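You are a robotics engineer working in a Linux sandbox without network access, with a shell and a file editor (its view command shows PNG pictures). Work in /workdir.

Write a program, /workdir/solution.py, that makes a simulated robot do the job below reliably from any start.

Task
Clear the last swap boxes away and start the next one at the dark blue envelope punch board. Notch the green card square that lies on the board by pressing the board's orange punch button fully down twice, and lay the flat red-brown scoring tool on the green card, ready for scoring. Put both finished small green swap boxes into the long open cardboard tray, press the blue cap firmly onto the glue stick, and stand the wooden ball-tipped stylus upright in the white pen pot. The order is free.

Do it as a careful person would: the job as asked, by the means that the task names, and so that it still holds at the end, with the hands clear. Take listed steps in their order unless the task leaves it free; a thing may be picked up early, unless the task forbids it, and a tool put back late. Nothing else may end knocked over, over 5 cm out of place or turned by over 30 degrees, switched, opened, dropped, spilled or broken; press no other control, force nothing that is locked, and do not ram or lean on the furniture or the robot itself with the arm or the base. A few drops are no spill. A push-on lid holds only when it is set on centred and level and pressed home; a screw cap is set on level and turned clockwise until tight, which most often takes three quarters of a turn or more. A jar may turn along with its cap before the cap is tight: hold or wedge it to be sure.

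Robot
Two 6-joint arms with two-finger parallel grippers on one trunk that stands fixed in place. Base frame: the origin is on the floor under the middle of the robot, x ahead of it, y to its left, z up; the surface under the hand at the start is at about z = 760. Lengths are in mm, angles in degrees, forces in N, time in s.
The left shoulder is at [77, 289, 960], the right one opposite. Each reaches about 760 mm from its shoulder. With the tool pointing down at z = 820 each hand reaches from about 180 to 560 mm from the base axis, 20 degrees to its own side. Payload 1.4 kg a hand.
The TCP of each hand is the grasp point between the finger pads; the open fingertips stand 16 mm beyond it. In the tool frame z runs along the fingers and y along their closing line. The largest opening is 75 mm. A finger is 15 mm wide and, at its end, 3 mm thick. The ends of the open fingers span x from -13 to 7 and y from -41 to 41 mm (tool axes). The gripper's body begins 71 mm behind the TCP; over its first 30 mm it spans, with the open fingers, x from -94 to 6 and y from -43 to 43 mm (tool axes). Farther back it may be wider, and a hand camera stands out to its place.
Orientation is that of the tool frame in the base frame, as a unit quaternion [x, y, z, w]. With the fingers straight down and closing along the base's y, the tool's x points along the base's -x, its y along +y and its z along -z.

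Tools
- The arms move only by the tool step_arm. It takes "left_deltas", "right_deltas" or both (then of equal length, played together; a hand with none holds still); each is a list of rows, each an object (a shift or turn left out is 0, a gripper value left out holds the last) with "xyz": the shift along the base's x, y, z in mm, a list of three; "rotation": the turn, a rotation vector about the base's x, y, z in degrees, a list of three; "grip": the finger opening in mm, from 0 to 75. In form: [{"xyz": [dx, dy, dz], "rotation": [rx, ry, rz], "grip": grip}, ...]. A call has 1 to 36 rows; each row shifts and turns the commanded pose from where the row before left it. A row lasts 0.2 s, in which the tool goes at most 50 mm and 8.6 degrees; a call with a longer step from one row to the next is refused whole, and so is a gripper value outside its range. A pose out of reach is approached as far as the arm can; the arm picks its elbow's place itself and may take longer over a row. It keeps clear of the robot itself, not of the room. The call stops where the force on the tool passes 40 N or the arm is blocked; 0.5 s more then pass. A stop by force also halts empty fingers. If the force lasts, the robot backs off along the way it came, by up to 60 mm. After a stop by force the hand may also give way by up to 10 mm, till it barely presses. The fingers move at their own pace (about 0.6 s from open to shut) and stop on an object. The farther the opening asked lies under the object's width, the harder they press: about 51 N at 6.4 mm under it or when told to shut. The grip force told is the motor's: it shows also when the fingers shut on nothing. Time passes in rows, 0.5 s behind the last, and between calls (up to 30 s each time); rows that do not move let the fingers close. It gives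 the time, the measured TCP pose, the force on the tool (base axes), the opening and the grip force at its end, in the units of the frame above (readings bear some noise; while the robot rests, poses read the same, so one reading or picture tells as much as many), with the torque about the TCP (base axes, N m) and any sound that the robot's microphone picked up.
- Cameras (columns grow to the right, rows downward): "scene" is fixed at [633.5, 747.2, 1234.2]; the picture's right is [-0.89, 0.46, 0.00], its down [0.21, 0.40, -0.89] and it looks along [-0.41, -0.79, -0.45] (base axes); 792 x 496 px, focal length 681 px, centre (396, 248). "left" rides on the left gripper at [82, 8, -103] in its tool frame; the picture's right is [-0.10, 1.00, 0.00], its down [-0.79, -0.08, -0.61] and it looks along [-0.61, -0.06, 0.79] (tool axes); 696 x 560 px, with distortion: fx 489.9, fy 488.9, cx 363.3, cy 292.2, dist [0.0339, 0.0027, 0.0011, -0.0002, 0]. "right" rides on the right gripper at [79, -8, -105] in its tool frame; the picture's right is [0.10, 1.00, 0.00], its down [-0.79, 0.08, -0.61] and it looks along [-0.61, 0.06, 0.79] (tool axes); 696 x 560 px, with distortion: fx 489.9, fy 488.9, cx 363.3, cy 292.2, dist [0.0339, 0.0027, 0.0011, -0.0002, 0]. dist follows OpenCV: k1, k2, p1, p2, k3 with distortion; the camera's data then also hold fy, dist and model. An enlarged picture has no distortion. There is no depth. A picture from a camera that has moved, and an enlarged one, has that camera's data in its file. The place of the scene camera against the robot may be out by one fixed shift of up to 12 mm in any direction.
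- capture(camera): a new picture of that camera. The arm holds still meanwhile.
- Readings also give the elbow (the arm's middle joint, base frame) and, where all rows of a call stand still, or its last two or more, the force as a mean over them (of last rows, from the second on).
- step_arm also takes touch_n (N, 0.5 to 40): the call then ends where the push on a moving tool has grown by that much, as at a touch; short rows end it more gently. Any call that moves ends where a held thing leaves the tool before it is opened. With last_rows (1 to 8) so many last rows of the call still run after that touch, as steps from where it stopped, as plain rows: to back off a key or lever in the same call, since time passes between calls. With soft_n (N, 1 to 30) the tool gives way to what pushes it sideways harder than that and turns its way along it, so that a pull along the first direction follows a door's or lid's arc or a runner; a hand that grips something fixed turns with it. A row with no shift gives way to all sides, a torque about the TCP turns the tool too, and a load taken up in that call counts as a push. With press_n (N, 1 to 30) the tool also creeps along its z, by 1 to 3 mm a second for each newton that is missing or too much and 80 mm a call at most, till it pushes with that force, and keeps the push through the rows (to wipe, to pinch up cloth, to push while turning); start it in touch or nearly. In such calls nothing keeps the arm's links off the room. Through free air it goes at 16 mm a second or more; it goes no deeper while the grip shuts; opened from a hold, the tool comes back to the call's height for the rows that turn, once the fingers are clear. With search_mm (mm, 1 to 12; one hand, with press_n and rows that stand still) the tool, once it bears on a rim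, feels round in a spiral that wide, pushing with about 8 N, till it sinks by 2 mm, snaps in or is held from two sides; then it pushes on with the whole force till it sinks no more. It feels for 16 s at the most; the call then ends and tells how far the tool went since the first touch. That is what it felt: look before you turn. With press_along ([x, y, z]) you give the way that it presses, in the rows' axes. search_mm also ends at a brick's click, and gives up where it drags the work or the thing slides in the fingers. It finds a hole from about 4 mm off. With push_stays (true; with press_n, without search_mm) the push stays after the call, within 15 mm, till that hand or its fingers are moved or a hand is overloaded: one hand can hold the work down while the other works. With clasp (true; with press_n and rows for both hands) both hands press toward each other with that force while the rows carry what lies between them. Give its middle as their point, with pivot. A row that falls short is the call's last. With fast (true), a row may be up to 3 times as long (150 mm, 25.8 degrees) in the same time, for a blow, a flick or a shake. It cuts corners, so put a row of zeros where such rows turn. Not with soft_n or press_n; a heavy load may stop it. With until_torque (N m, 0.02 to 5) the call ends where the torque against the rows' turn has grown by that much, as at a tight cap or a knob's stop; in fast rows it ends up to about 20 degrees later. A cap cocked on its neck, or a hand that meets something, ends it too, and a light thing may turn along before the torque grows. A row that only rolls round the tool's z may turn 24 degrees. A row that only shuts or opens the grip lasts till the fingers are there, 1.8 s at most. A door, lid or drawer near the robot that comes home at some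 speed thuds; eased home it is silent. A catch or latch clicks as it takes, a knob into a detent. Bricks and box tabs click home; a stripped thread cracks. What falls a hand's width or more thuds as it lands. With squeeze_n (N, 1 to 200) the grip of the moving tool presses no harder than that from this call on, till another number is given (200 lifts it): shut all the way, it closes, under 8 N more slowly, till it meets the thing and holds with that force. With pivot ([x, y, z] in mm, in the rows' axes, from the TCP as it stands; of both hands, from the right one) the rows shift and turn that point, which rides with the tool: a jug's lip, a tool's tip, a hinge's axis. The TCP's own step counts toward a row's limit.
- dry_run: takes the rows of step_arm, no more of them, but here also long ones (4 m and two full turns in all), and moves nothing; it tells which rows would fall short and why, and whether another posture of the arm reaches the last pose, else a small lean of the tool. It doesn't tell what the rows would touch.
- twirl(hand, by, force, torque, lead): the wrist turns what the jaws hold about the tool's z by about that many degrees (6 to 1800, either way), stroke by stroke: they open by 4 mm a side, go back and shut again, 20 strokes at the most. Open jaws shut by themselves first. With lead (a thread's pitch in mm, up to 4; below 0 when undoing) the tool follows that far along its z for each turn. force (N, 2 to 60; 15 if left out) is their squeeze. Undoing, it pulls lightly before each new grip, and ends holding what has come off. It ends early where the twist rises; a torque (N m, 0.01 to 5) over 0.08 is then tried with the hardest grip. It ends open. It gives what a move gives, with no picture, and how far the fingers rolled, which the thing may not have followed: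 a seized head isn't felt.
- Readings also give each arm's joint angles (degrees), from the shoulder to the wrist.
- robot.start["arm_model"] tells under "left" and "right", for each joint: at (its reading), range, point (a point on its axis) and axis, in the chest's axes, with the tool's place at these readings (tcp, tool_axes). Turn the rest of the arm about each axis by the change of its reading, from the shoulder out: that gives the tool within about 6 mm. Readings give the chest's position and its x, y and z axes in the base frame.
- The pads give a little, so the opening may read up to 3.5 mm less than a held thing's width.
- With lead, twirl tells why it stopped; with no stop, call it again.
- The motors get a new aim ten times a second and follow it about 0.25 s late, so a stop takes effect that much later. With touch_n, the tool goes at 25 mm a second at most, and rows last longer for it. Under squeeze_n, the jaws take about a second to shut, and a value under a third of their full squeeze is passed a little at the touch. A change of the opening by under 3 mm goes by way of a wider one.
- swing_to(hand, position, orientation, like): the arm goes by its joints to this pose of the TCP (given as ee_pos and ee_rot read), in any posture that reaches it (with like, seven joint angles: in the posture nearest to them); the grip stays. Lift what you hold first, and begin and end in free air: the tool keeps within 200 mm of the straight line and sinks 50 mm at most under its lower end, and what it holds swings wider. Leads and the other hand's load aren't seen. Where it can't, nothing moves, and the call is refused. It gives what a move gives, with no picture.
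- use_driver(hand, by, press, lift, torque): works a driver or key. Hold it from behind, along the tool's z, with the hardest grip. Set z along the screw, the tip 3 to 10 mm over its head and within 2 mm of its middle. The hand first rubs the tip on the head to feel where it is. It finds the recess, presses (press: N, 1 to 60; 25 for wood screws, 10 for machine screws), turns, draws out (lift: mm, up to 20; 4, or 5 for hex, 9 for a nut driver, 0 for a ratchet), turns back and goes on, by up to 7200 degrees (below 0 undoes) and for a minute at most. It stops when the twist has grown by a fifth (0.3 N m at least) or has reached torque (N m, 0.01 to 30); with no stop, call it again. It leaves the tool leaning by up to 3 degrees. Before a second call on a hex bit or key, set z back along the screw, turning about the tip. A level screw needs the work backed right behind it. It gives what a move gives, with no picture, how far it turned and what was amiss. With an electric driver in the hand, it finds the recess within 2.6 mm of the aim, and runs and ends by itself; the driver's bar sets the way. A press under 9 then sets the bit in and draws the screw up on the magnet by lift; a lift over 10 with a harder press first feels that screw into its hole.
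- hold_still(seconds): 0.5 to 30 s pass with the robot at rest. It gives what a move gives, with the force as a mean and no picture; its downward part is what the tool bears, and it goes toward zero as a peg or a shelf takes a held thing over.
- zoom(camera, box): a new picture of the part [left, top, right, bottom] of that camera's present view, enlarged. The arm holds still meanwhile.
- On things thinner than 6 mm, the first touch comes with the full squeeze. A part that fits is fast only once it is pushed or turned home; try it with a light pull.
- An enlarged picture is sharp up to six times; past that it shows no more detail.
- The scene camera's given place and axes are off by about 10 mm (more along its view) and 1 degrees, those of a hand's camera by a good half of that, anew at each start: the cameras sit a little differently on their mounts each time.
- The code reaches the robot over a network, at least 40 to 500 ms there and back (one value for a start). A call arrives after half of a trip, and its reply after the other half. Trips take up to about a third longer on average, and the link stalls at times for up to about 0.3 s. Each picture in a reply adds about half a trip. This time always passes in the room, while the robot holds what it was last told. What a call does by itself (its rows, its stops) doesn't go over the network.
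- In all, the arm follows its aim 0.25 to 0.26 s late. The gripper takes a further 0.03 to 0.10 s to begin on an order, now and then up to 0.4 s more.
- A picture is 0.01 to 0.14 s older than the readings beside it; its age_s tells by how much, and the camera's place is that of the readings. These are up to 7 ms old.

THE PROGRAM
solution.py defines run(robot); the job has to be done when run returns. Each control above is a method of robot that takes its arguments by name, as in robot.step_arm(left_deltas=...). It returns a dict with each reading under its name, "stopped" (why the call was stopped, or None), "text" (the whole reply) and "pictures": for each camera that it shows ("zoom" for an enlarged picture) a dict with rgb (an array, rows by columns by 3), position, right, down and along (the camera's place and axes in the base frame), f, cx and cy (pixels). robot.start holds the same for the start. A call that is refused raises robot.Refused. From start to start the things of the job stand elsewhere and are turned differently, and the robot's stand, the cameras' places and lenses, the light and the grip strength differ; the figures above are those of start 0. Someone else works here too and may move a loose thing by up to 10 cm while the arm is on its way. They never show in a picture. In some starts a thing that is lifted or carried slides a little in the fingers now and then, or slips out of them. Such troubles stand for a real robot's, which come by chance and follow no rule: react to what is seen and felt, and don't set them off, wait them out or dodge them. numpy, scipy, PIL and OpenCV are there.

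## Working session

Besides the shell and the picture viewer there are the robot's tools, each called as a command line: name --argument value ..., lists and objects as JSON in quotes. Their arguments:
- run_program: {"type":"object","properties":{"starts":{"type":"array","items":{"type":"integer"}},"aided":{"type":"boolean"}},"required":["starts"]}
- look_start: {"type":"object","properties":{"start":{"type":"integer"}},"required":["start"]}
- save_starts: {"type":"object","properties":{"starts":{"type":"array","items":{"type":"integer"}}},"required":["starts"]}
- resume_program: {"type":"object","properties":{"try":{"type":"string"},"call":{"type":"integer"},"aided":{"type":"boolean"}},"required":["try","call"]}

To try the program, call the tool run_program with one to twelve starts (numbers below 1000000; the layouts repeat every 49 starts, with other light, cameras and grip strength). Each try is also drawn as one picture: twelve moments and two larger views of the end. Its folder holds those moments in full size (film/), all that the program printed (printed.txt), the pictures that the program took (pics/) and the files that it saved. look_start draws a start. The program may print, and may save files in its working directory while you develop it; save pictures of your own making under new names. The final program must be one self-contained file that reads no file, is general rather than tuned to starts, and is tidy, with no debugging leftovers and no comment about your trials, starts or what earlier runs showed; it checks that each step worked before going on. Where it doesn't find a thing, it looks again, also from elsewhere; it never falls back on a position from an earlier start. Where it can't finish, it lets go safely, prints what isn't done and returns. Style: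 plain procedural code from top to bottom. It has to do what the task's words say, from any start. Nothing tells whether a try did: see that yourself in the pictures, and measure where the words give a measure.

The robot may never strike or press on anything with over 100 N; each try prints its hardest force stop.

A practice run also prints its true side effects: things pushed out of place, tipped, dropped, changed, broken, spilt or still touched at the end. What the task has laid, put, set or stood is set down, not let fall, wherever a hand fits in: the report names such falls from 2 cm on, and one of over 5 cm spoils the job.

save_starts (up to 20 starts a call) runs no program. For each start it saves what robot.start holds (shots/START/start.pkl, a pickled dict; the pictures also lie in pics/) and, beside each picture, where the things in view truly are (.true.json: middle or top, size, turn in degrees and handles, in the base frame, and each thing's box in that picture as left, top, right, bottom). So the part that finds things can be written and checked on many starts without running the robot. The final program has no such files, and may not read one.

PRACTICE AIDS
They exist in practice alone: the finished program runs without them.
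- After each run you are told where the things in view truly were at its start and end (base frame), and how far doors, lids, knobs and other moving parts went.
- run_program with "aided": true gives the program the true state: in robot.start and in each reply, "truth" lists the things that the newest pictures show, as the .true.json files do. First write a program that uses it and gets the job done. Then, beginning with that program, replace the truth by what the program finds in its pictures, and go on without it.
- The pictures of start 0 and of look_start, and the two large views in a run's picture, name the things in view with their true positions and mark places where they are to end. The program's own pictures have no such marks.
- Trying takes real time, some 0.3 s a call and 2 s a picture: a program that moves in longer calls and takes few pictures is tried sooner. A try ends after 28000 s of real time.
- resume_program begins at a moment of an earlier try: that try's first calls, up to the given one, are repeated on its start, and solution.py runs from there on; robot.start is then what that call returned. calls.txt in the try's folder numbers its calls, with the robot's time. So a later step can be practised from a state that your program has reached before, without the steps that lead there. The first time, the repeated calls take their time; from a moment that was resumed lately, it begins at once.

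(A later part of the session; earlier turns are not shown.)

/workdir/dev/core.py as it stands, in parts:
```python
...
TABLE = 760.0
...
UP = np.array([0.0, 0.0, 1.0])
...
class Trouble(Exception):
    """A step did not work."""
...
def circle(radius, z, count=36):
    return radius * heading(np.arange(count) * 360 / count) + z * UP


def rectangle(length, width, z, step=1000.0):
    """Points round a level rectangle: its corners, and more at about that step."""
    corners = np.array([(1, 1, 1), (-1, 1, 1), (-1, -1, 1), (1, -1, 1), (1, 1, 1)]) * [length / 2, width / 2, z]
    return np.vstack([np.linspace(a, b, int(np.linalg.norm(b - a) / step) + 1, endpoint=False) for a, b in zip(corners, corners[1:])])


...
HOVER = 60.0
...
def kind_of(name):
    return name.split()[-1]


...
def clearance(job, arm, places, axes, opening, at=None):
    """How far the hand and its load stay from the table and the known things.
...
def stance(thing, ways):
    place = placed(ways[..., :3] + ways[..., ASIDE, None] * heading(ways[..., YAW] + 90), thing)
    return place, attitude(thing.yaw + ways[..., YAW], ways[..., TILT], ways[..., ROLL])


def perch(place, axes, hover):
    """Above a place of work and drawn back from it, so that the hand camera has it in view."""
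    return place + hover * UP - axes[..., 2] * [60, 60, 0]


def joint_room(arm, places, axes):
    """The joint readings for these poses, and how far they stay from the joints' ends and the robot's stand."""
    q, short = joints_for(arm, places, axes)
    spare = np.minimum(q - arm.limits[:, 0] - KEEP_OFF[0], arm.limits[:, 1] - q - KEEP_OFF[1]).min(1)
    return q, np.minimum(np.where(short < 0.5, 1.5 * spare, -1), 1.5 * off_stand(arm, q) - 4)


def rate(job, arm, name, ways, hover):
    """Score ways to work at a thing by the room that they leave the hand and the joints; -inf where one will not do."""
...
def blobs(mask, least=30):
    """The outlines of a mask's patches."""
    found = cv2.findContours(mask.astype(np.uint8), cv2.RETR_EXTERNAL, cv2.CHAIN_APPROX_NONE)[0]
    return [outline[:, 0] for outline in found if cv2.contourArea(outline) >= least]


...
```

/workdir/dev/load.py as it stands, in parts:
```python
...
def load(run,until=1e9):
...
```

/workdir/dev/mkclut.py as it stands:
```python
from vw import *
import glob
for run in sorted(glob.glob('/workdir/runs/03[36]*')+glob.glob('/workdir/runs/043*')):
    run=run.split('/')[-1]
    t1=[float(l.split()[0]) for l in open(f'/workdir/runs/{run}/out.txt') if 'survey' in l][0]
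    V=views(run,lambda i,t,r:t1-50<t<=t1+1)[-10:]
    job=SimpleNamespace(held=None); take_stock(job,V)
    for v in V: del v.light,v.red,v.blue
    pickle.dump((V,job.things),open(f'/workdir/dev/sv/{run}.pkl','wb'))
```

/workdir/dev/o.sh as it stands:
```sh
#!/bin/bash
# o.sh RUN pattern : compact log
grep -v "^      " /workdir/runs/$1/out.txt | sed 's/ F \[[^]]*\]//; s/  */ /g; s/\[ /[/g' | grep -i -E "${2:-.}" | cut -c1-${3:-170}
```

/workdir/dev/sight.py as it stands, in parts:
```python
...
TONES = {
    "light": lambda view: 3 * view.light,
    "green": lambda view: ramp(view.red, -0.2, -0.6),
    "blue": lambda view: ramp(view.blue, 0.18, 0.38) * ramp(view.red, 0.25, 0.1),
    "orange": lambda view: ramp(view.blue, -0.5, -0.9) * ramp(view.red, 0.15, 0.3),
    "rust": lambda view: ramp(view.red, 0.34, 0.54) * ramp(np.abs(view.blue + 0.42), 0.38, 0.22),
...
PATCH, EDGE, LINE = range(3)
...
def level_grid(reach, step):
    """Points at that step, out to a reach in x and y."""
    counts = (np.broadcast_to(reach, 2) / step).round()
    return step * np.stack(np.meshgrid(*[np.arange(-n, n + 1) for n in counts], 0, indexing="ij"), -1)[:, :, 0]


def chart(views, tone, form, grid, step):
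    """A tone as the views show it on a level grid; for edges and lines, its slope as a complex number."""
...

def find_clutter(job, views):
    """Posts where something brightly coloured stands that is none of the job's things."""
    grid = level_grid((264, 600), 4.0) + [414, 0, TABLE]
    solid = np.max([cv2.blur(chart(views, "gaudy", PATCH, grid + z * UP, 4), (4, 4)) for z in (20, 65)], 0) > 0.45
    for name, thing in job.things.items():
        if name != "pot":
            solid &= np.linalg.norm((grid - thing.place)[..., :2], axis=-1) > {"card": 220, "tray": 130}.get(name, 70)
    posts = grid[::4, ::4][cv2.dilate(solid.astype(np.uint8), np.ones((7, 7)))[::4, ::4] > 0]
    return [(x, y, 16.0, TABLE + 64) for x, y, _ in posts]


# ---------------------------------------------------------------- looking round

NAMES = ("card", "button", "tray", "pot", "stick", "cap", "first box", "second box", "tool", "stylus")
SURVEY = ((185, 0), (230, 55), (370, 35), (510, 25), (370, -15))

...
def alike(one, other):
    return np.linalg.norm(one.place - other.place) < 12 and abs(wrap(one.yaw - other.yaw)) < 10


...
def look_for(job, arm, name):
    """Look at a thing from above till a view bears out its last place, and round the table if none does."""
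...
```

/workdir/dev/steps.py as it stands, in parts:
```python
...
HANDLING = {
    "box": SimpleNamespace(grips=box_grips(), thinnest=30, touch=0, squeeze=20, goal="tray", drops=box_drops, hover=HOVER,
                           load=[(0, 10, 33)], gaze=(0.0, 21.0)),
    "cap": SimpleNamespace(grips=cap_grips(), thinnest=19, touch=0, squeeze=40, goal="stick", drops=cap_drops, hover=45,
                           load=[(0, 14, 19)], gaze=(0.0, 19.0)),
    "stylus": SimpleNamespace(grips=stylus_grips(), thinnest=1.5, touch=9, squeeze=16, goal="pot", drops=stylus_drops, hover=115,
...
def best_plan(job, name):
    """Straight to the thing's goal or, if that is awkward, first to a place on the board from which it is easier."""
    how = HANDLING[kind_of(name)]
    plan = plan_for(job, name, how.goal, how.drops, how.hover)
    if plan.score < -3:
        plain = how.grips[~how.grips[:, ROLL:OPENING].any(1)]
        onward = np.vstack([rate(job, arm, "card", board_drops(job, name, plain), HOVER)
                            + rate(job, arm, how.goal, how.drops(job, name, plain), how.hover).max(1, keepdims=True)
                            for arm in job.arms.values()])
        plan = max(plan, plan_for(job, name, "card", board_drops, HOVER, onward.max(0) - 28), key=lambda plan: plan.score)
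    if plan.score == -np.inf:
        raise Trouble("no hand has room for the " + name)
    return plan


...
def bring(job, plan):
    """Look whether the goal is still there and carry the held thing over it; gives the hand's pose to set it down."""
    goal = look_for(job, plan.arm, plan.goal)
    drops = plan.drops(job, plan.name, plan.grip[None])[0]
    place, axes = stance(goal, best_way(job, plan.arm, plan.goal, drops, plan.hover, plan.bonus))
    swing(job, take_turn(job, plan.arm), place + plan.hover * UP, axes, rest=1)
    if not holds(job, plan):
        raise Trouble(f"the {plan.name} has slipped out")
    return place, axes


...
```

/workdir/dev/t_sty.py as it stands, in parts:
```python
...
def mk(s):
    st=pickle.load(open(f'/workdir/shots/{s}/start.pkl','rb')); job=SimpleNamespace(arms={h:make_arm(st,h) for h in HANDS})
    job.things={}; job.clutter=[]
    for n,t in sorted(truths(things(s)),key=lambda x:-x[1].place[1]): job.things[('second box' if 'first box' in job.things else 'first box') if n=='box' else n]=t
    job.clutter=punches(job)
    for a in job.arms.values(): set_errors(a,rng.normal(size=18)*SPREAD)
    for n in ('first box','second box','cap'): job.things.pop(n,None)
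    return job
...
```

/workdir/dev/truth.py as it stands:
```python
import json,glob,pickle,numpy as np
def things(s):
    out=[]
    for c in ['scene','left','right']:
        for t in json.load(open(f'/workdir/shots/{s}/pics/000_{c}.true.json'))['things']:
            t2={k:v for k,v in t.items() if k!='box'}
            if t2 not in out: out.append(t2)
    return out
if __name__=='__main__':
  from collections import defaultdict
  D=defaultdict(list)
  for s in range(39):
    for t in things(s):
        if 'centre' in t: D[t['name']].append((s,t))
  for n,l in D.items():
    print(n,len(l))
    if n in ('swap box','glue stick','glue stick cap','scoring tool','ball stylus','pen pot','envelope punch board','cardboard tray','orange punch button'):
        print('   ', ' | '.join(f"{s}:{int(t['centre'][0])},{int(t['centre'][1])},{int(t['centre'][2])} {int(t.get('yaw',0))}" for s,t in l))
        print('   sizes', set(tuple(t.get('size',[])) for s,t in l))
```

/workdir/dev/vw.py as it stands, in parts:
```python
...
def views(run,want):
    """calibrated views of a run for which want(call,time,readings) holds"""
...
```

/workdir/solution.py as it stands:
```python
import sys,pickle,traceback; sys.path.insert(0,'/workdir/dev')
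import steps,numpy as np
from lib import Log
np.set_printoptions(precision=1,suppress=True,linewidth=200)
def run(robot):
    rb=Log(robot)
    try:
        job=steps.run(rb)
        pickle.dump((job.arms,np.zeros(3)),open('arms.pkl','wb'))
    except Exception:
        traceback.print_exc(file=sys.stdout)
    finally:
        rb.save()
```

```bash
cd /workdir/dev; ulimit -v 3000000; cat > t_c3.py <<'E'
import sys; sys.argv=['','3']
from t_sty import *
for k in range(3):
  job=mk(9); G=HANDLING['stylus'].grips; arm=job.arms['right']
  P,A=stance(job.things['stylus'],G)
  sp=np.min([joint_room(arm,h,A)[1] for h in (P,P+HOVER*UP,perch(P,A,HOVER))],0)
  r1=clearance(job,arm,P,A,G[:,OPENING],'stylus'); c=job.clutter; job.clutter=[]; r0=clearance(job,arm,P,A,G[:,OPENING],'stylus')
  print(job.things['card'].place,arm.offsets)
  for i in np.argsort(-np.minimum(sp,r0))[:3]: print(G[i],'joints %.0f free %.0f clutter %.0f'%(sp[i],r0[i],r1[i]),joint_room(arm,P[i:i+1],A[i:i+1])[0])
E
timeout 200 python3 t_c3.py
```

```text
[335.  50. 769.] [ 0. -0.  0.  5.  2. -2.]
[-34.   1.  19. 180. -12.   7.   0.  23.  -0.] joints 61 free 56 clutter -20 [[-21.  45.  93.  36.  75.  66.]]
[-34.   1.  19. 180. -12.   7.   7.  37.  -0.] joints 60 free 56 clutter -19 [[-20.  46.  91.  37.  75.  67.]]
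[-34.   1.  19. 180. -12.   7.  14.  51.  -0.] joints 59 free 56 clutter -21 [[-20.  47.  89.  38.  75.  67.]]
[335.  50. 769.] [-0. -0.  0. -7.  2.  2.]
[-34.   3.  20. 180. -12.  14.   0.  23.  -0.] joints 50 free 53 clutter -19 [[-20.  46.  89.  44.  71.  64.]]
[-34.   3.  20. 180. -12.  14.   7.  37.  -0.] joints 48 free 53 clutter -21 [[-19.  48.  87.  45.  71.  64.]]
[-34.   3.  20. 180. -12.  14.  14.  51.  -0.] joints 47 free 53 clutter -23 [[-19.  49.  84.  46.  71.  64.]]
[335.  50. 769.] [-0. -0.  0.  2. -4. -6.]
[-34.   1.  19. 180. -12.   7.  -7.  37.  -0.] joints 55 free 56 clutter -19 [[-19.  45.  92.  40.  80.  70.]]
[-34.   1.  19. 180. -12.   7.   0.  23.  -0.] joints 54 free 56 clutter -20 [[-19.  46.  90.  41.  80.  71.]]
[-34.   3.  20. 180. -12.  14.   0.  23.  -0.] joints 70 free 53 clutter -19 [[-20.  42.  99.  31.  77.  70.]]
```

```bash
cd /workdir; python3 - <<'E'
s=open('dev/sight.py').read()
a=s.index('def find_clutter'); b=s.index('# ---------------------------------------------------------------- looking round')
s=s[:a]+'''GAUDY_WITHIN = {"card": 220, "tray": 130, "box": 60, "cap": 50, "stick": 70}


def find_clutter(job, views):
    """Posts where something brightly coloured stands that is none of the job's things; the more sure, the wider."""
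    grid = level_grid((264, 600), 4.0) + [414, 0, TABLE]
    solid = np.max([cv2.blur(chart(views, "gaudy", PATCH, grid + z * UP, 4), (4, 4)) for z in (20, 55)], 0) > 0.55
    for name, thing in job.things.items():
        solid &= np.linalg.norm((grid - thing.place)[..., :2], axis=-1) > GAUDY_WITHIN.get(kind_of(name), -1)
    posts = grid[::4, ::4][cv2.dilate(solid.astype(np.uint8), np.ones((5, 5)))[::4, ::4] > 0]
    return [(x, y, 14.0, TABLE + 62) for x, y, _ in posts]


'''+s[b:]
open('dev/sight.py','w').write(s)
E
cat solution.py | head -3
```

```text
import sys,pickle,traceback; sys.path.insert(0,'/workdir/dev')
import steps,numpy as np
from lib import Log
```

run_program --starts '[9,76]'

```text
start 9: the program ran to its end; ended at 841 s after 367 calls; force stops 1, the hardest at 40 N; side effects: none; picture: runs/044_start9/film.png
truly, at the start (base frame, mm): orange punch button middle [399.0, 50.0, 787.0], slid to -0.0 (shut 0.0, open 8.0); swap box middle [549.0, 215.0, 773.0], turned -90.0 degrees; cardboard tray top [373.0, 297.0, 764.0], turned -91.0 degrees; swap box middle [549.0, 125.0, 773.0], turned -90.0 degrees; glue stick middle [549.0, 15.0, 804.0], turned -90.0 degrees; scoring tool middle [340.0, -168.0, 763.0], turned 104.0 degrees; card square middle [335.0, 50.0, 768.0]; ball stylus middle [474.0, -328.0, 764.0], turned 95.0 degrees; pen pot top [439.0, -183.0, 764.0], turned 90.0 degrees; envelope punch board middle [341.0, 49.0, 771.0], turned -90.0 degrees; pen pot middle [439.0, -183.0, 809.0], turned 90.0 degrees; cardboard tray middle [373.0, 297.0, 774.0], turned -91.0 degrees; glue stick cap middle [550.0, -70.0, 778.0], turned -90.0 degrees; circle punch lever middle [547.0, -276.0, 802.0], turned to -0.0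 degrees (shut 0.0, open 7.0); circle punch middle [553.0, -275.0, 775.0], turned -86.0 degrees; heart punch lever middle [554.0, -385.0, 803.0], turned to -0.0 degrees (shut 0.0, open 7.0)
truly, at the end (base frame, mm): orange punch button middle [400.0, 50.0, 787.0], slid to -0.0 (shut 0.0, open 8.0); swap box middle [376.0, 339.0, 773.0], turned -21.0 degrees; cardboard tray top [373.0, 297.0, 764.0], turned -91.0 degrees; swap box middle [386.0, 249.0, 773.0], turned -141.0 degrees; glue stick middle [550.0, 15.0, 804.0], turned -90.0 degrees; scoring tool middle [331.0, 51.0, 771.0], turned 60.0 degrees; card square middle [335.0, 50.0, 768.0]; ball stylus middle [453.0, -206.0, 817.0], turned 107.0 degrees; pen pot top [440.0, -185.0, 764.0], turned 88.0 degrees; cardboard tray middle [373.0, 297.0, 774.0], turned -91.0 degrees; kitchen scale tare button middle [518.0, 629.0, 779.0], slid to -0.0 (shut 0.0, open 2.0); flower embosser lever middle [563.0, -501.0, 808.0], turned to -0.0 degrees (shut 0.0, open 7.0); chipboard tag middle [525.0, -630.0, 761.0], turned -87.0 degrees; heart punch lever middle [554.0, -385.0, 803.0], turned to -0.0 degrees (shut 0.0, open 7.0); flower embosser middle [563.0, -501.0, 775.0], turned -88.0 degrees
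truly, parts that move: orange punch button slides from 0 (shut) to 8 (open) mm: -0 at the start, -0 to 8 on the way, -0 at the end; circle punch lever turns from 0 (shut) to 7 (open) degrees: -0 at the start, -0 to -0 on the way, -0 at the end; heart punch lever turns from 0 (shut) to 7 (open) degrees: -0 at the start, -0 to -0 on the way, -0 at the end; flower embosser lever turns from 0 (shut) to 7 (open) degrees: -0 at the start, -0 to -0 on the way, -0 at the end; kitchen scale tare button slides from 0 (shut) to 2 (open) mm: -0 at the start, -0 to -0 on the way, -0 at the end
cal [336.   50.9   0.  104.5] 0.7624178661185008 [9, 9]
cal [336.2  51.    0.  104.5] 0.7686478583213064 [9, 9]
move thing: no hand has room for the stylus
move thing: no hand has room for the stylus
move thing: no hand has room for the stylus
move thing: no hand has room for the stylus
move thing: no hand has room for the stylus

start 76: the program ran to its end; ended at 510 s after 286 calls; force stops 0; side effects: none; picture: runs/044_start76/film.png
truly, at the start (base frame, mm): orange punch button middle [449.0, 0.0, 787.0], slid to -0.0 (shut 0.0, open 8.0); swap box middle [599.0, 165.0, 773.0], turned -90.0 degrees; cardboard tray top [337.0, 250.0, 764.0], turned -154.0 degrees; swap box middle [599.0, 75.0, 773.0], turned -90.0 degrees; glue stick middle [599.0, -35.0, 804.0], turned -90.0 degrees; scoring tool middle [376.0, -238.0, 763.0], turned -55.0 degrees; card square middle [385.0, 0.0, 768.0]; ball stylus middle [418.0, -322.0, 764.0], turned 171.0 degrees; pen pot top [483.0, -243.0, 764.0], turned 179.0 degrees; pen pot middle [483.0, -243.0, 809.0], turned 179.0 degrees; cardboard tray middle [337.0, 250.0, 774.0], turned -154.0 degrees; envelope punch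 board middle [391.0, -1.0, 771.0], turned -90.0 degrees; glue stick cap middle [600.0, -120.0, 778.0], turned -90.0 degrees; circle punch lever middle [597.0, -326.0, 802.0], turned to -0.0 degrees (shut 0.0, open 7.0); circle punch middle [604.0, -325.0, 775.0], turned -86.0 degrees; heart punch lever middle [604.0, -434.0, 803.0], turned to -0.0 degrees (shut 0.0, open 7.0)
truly, at the end (base frame, mm): orange punch button middle [450.0, 0.0, 787.0], slid to -0.0 (shut 0.0, open 8.0); swap box middle [380.0, 269.0, 773.0], turned -104.0 degrees; swap box middle [303.0, 218.0, 773.0], turned 170.0 degrees; glue stick middle [600.0, -35.0, 804.0], turned -90.0 degrees; scoring tool middle [384.0, -4.0, 771.0], turned -90.0 degrees; card square middle [390.0, -1.0, 768.0]; ball stylus middle [512.0, -241.0, 817.0], turned 179.0 degrees; pen pot top [487.0, -242.0, 764.0], turned 179.0 degrees; cardboard tray middle [338.0, 250.0, 774.0], turned -154.0 degrees; kitchen scale tare button middle [568.0, 579.0, 779.0], slid to -0.0 (shut 0.0, open 2.0); pen pot middle [487.0, -242.0, 809.0], turned 179.0 degrees
truly, parts that move: orange punch button slides from 0 (shut) to 8 (open) mm: -0 at the start, -0 to 8 on the way, -0 at the end; circle punch lever turns from 0 (shut) to 7 (open) degrees: -0 at the start, -0 to -0 on the way, -0 at the end; heart punch lever turns from 0 (shut) to 7 (open) degrees: -0 at the start, -0 to -0 on the way, -0 at the end; kitchen scale tare button slides from 0 (shut) to 2 (open) mm: -0 at the start, -0 to -0 on the way, -0 at the end; flower embosser lever turns from 0 (shut) to 7 (open) degrees: -0 at the start, -0 to -0 on the way, -0 at the end; green ink pad lid turns from 0 (shut) to 180 (open) degrees: -0 at the start, -0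 to -0 on the way, -0 at the end
cal [386.3  -1.    0.1 104.5] 0.7083022216542142 [9, 9]
cal [386.3  -1.    0.1 104.5] 0.6936076279542521 [9, 9]
```

```bash
cd /workdir; ulimit -v 3000000; for r in runs/044*; do echo -n "${r#runs/}: "; grep -E "sighted (tray|pot|card|stick)" $r/out.txt | sed -E 's/  */ /g; s/\[ /[/g; s/^[0-9]+ . sighted //; s/ F .*//; s/\[[^]]*\]$//' | sed -E 's/^([a-z]+) \[[^]]*\] /\1 /' | tr '\n' '|' | sed 's/ 0\. *\]/]/g; s/\. / /g; s/  */ /g'; echo; done; dev/o.sh 044_start9 "(at|shut) stylus|survey" 120;  dev/o.sh 044_start76 "(at|shut) (stylus|tool)|down|eased" 120 | tail -12
sed -i "s/glob.glob('\/workdir\/runs\/03\[36\]\*')+glob.glob('\/workdir\/runs\/043\*')/glob.glob('\/workdir\/runs\/'+sys.argv[1]+'*')/" dev/mkclut.py; cd dev; timeout 200 python3 mkclut.py 044
cat > t_c3.py <<'E'
from vw import *
TONES.update({c:(lambda v,k=k:v.rgb[...,k]) for k,c in enumerate('RGB')})
ims=[]
for f in ('044_start9','044_start76','033_start2'):
  V,T=pickle.load(open(f'/workdir/dev/sv/{f}.pkl','rb'))
  for v in V:
    logs=np.log(cv2.GaussianBlur(v.rgb.astype(np.float32),(0,0),0.8)+4); v.light,v.red,v.blue=logs[...,1],logs[...,0]-logs[...,1],logs[...,2]-logs[...,1]
  c=T['card'].place; m=np.array([c[0]+200,c[1]-380,0]); C=find_clutter(SimpleNamespace(things=T),V); row=[]
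  for z in (20,55):
    g=level_grid((90,110),1.0)+m+(TABLE+z)*UP
    im=np.ascontiguousarray(np.dstack([chart(V,k,PATCH,g,1) for k in 'RGB']).clip(0,255).astype(np.uint8)); ga=chart(V,'gaudy',PATCH,g,1)
    cv2.drawContours(im,[b[:,None] for b in blobs(cv2.blur(ga,(16,16))>0.55)],-1,(0,255,0),1)
    for x,y,r,top in C: cv2.circle(im,(int(y-m[1]+110),int(x-m[0]+90)),1,(0,255,255),-1)
    for o in (55,-54): cv2.rectangle(im,(110+o-23,90+18-48),(110+o+23,90+18+50),(0,0,255),1)
    row.append(im)
  ims.append(np.vstack(row))
cv2.imwrite('/workdir/view/a.png',cv2.resize(np.hstack(ims),None,fx=1.5,fy=1.5)[...,::-1])
E
timeout 100 python3 t_c3.py
```

```text
044_start76: tray [2.5 -3.] 0 0.37 |tray [4.5 -6.5] 4 0.35 |stick [-1 0.] 0 0.54 |stick [-4 1.5] 0 0.55 |card [0.5 -0.5] 0 0.84 |pot [0 0.] 0 0.38 |card [0 0.5] 1 0.83 |
044_start9: tray [1 -4.5] -0 0.56 |tray [9.5 0.] 1 0.47 |stick [-0.5 -1.5] 0 0.55 |stick [-1 4.] 0 0.63 |card [0.5 -1.5] 1 0.79 |card [0 0.] 0 0.71 |pot [0.5 1.5] 0 0.44 |
136 l survey 
521 l survey 
569 r at stylus 2.040709679328643 [466.1 -425.9 781.3] o 37.2 
583 r shut stylus [-29.8 1.3 19.2 180. 12. 7. -7. 37. -1.8] [464.4 -426.5 779.6] o 6.5 
653 l at stylus -0.7995633232847013 [346.4 -19.9 785.8] o 22.6 
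657 l shut stylus [-35.5 0. 18.6 180. -18. 0. 0. 23. -0. ] [346.2 -19.8 785.8] o 7.7 
742 r survey 
836 r survey 
338 r at stylus 1.4501174200581772 [394.2 -321.4 780.1] o 22.8 
345 r shut stylus [31.1 1.3 18.6 180. 6. 7. 0. 23. -3.9] [395.5 -323.2 779.8] o 7.1 
360 r down -0.7359154654318445 [28.8 -0. 20.2 180. 6. 0. 0. 23. 0. ] [350.3 -85.7 787.4] o 6.7 
361 r eased [350.4 -85.2 787.8] o 6.7 
391 r at stylus 0.1829244007477655 [411.3 -99.8 786.3] o 36.1 
395 r shut stylus [-34.3 0. 18.1 180. -12. 0. 0. 23. -0. ] [411.9 -101.2 786.5] o 6.7 
412 r down 0.10779703621778935 [-35.9 0. 17.6 180. -12. 0. 0. 23. 0. ] [503.2 -242.9 854.9] o 6.7 
413 r eased [504.1 -243.2 855.6] o 6.7 
437 r at tool 1.1224738567570967 [376.9 -235.8 777.8] o 34.4 
440 r shut tool [-3. -0. 16.7 180. 0. 0. 0. 34. -0. ] [376.6 -235.2 777.8] o 16.5 
453 r down -1.461355923323822 [-3.6 0. 17.8 180. 0. 0. 0. 34. 0. ] [382.4 2.1 787.6] o 16.5 
454 r eased [382.2 2.4 786.2] o 16.5 
```

View /workdir/view/a.png

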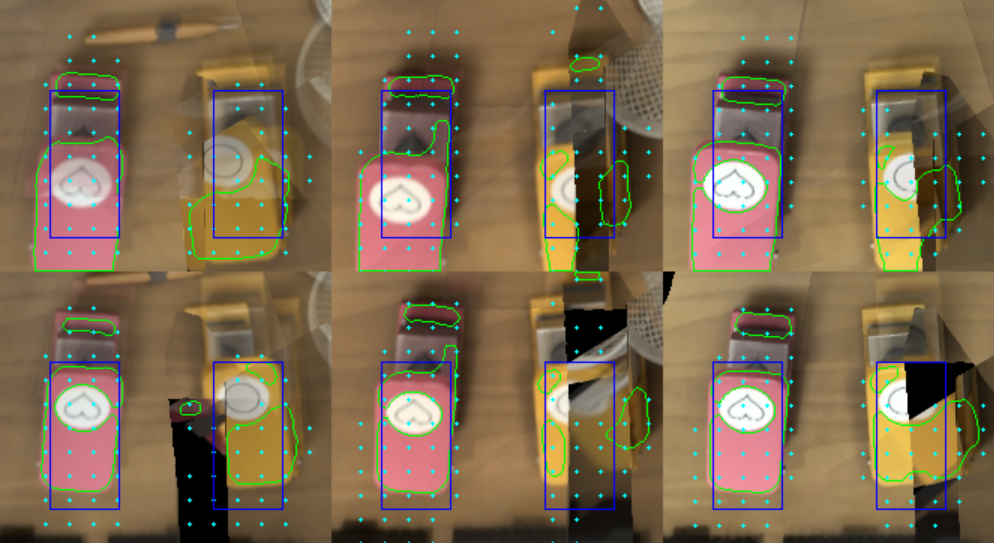

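```bash
cd /workdir/dev; ulimit -v 3000000; cat > t_c3.py <<'E'
from vw import *
ims=[]
for run in ('044_start76','044_start9'):
    ts=[float(l.split()[0]) for l in open(f'/workdir/runs/{run}/out.txt') if 'sighted tray' in l]
    for v in views(run,lambda i,t,r:min(abs(t-x) for x in ts)<0.8):
        ims.append(cv2.resize(v.rgb,None,fx=0.45,fy=0.45))
cv2.imwrite('/workdir/view/a.png',np.hstack(ims)[...,::-1])
E
timeout 200 python3 t_c3.py
```

```text
(no output)
```

View /workdir/view/a.png

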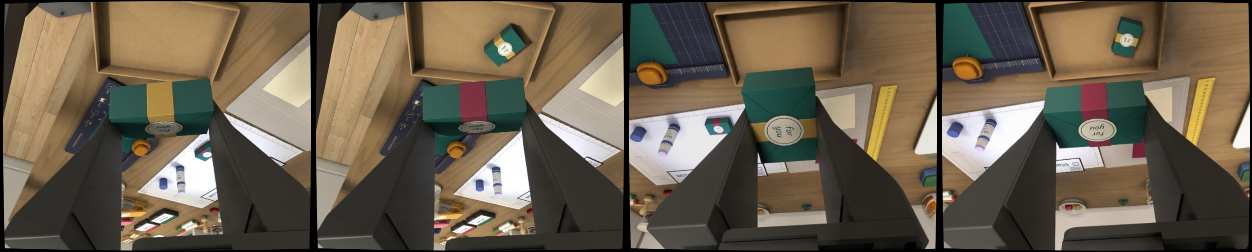

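```bash
cd /workdir; ulimit -v 3000000; python3 - <<'E'
s=open('dev/sight.py').read()
a=s.index('def find_clutter'); b=s.index('# ---------------------------------------------------------------- looking round')
s=s[:a]+'''def find_clutter(job, views):
    """Posts where a broad and brightly coloured top shows, such as a punch's lever, that is none of the job's things."""
    grid = level_grid((264, 600), 4.0) + [414, 0, TABLE + 52]
    solid = chart(views, "gaudy", PATCH, grid, 4) > 0.4
    for name, thing in job.things.items():
        solid &= np.linalg.norm((grid - thing.place)[..., :2], axis=-1) > GAUDY_WITHIN.get(kind_of(name), -1)
    solid = solid.astype(np.uint8)
    for step, size in ((cv2.MORPH_OPEN, 2), (cv2.MORPH_CLOSE, 5), (cv2.MORPH_DILATE, 3)):
        solid = cv2.morphologyEx(solid, step, np.ones((size, size)))
    patches = [outline for outline in blobs(solid, 0) if cv2.contourArea(outline) > 70]
    solid = cv2.drawContours(0 * solid, patches, -1, 1, cv2.FILLED)
    return [(x, y, 12.0, TABLE + 64) for x, y, _ in grid[::3, ::3][solid[::3, ::3] > 0]]


'''+s[b:]
s=s.replace("(510, 25), (370, -15))","(510, 25), (490, -5), (370, -15))").replace("other.place) < 12 and","other.place) < 15 and")
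open('dev/sight.py','w').write(s)
s=open('dev/steps.py').read()
s=s.replace('''    goal = look_for(job, plan.arm, plan.goal)
''','''    old, goal = job.things[plan.goal], look_for(job, plan.arm, plan.goal)
    if plan.goal == "tray" and alike(old, goal):
        goal = job.things["tray"] = old
''').replace("gaze=(0.0, 21.0)","gaze=(0.0, 20.0)")
s=s.replace('''    if plan.score == -np.inf:
        raise Trouble("no hand has room for the " + name)
''','''    if plan.score == -np.inf:
        job.clutter = [(x, y, max(radius - 5, 2), top) for x, y, radius, top in job.clutter]
        raise Trouble("no hand has room for the " + name)
''')
open('dev/steps.py','w').write(s)
E
cd dev; cat > t_c3.py <<'E'
from vw import *
import glob
TONES.update({c:(lambda v,k=k:v.rgb[...,k]) for k,c in enumerate('RGB')})
ims=[]
for f in sorted(glob.glob('/workdir/dev/sv/*.pkl')):
  V,T=pickle.load(open(f,'rb'))
  for v in V:
    logs=np.log(cv2.GaussianBlur(v.rgb.astype(np.float32),(0,0),0.8)+4); v.light,v.red,v.blue=logs[...,1],logs[...,0]-logs[...,1],logs[...,2]-logs[...,1]
  c=T['card'].place; m=np.array([c[0]+200,c[1]-380,0]); C=find_clutter(SimpleNamespace(things=T),V)
  g=level_grid((90,110),1.0)+m+(TABLE+52)*UP
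  im=np.ascontiguousarray(np.dstack([chart(V,k,PATCH,g,1) for k in 'RGB']).clip(0,255).astype(np.uint8))
  for x,y,r,top in C: cv2.circle(im,(int(y-m[1]+110),int(x-m[0]+90)),1,(0,255,255),-1)
  for o in (55,-54): cv2.rectangle(im,(110+o-23,90+18-48),(110+o+23,90+18+50),(0,0,255),1)
  ims.append(im); print(len(C),sum(1 for x,y,_,_ in C if x<c[0]+140 and abs(y)<480),end=' | ')
  if '044_start9' in f:
    job=SimpleNamespace(things=T,clutter=C,arms=pickle.load(open('/workdir/runs/044_start9/arms.pkl','rb'))[0])
    P=best_plan(job,'stylus'); print(P.grip,rate(job,P.arm,'stylus',P.grip,HOVER))
ims+=[0*ims[0]]*(-len(ims)%6)
cv2.imwrite('/workdir/view/a.png',np.vstack([np.hstack(ims[i:i+6]) for i in range(0,len(ims),6)])[...,::-1])
E
timeout 200 python3 t_c3.py
```

```text
204 0 | 216 9 | 273 0 | 263 0 | 235 1 | 185 4 | 216 9 | 264 0 | 254 4 | 191 2 | 156 13 | 206 1 | 236 0 | 175 4 | 189 13 | 241 3 | [ -2.     2.66  18.64   0.     0.   -14.     0.    23.    -0.  ] -3.6369811174299147
```

View /workdir/view/a.png

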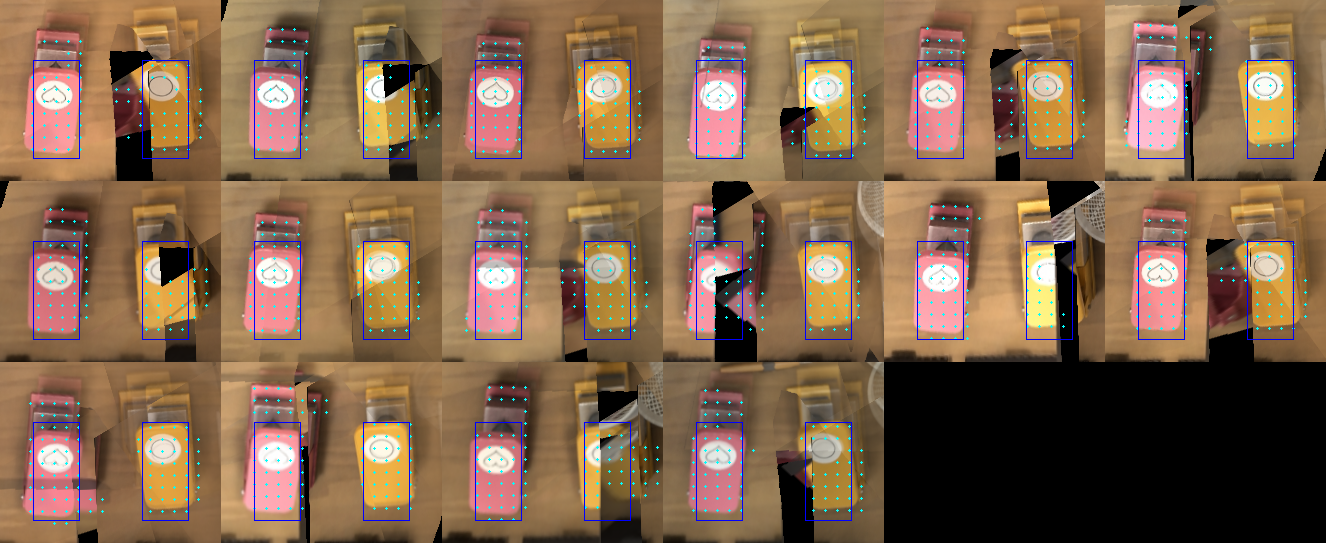

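```bash
cd /workdir && wc -l dev/core.py dev/sight.py dev/steps.py && cat solution.py
```

```text
  671 dev/core.py
  312 dev/sight.py
  464 dev/steps.py
 1447 total
import sys,pickle,traceback; sys.path.insert(0,'/workdir/dev')
import steps,numpy as np
from lib import Log
np.set_printoptions(precision=1,suppress=True,linewidth=200)
def run(robot):
    rb=Log(robot)
    try:
        job=steps.run(rb)
        pickle.dump((job.arms,np.zeros(3)),open('arms.pkl','wb'))
    except Exception:
        traceback.print_exc(file=sys.stdout)
    finally:
        rb.save()
```

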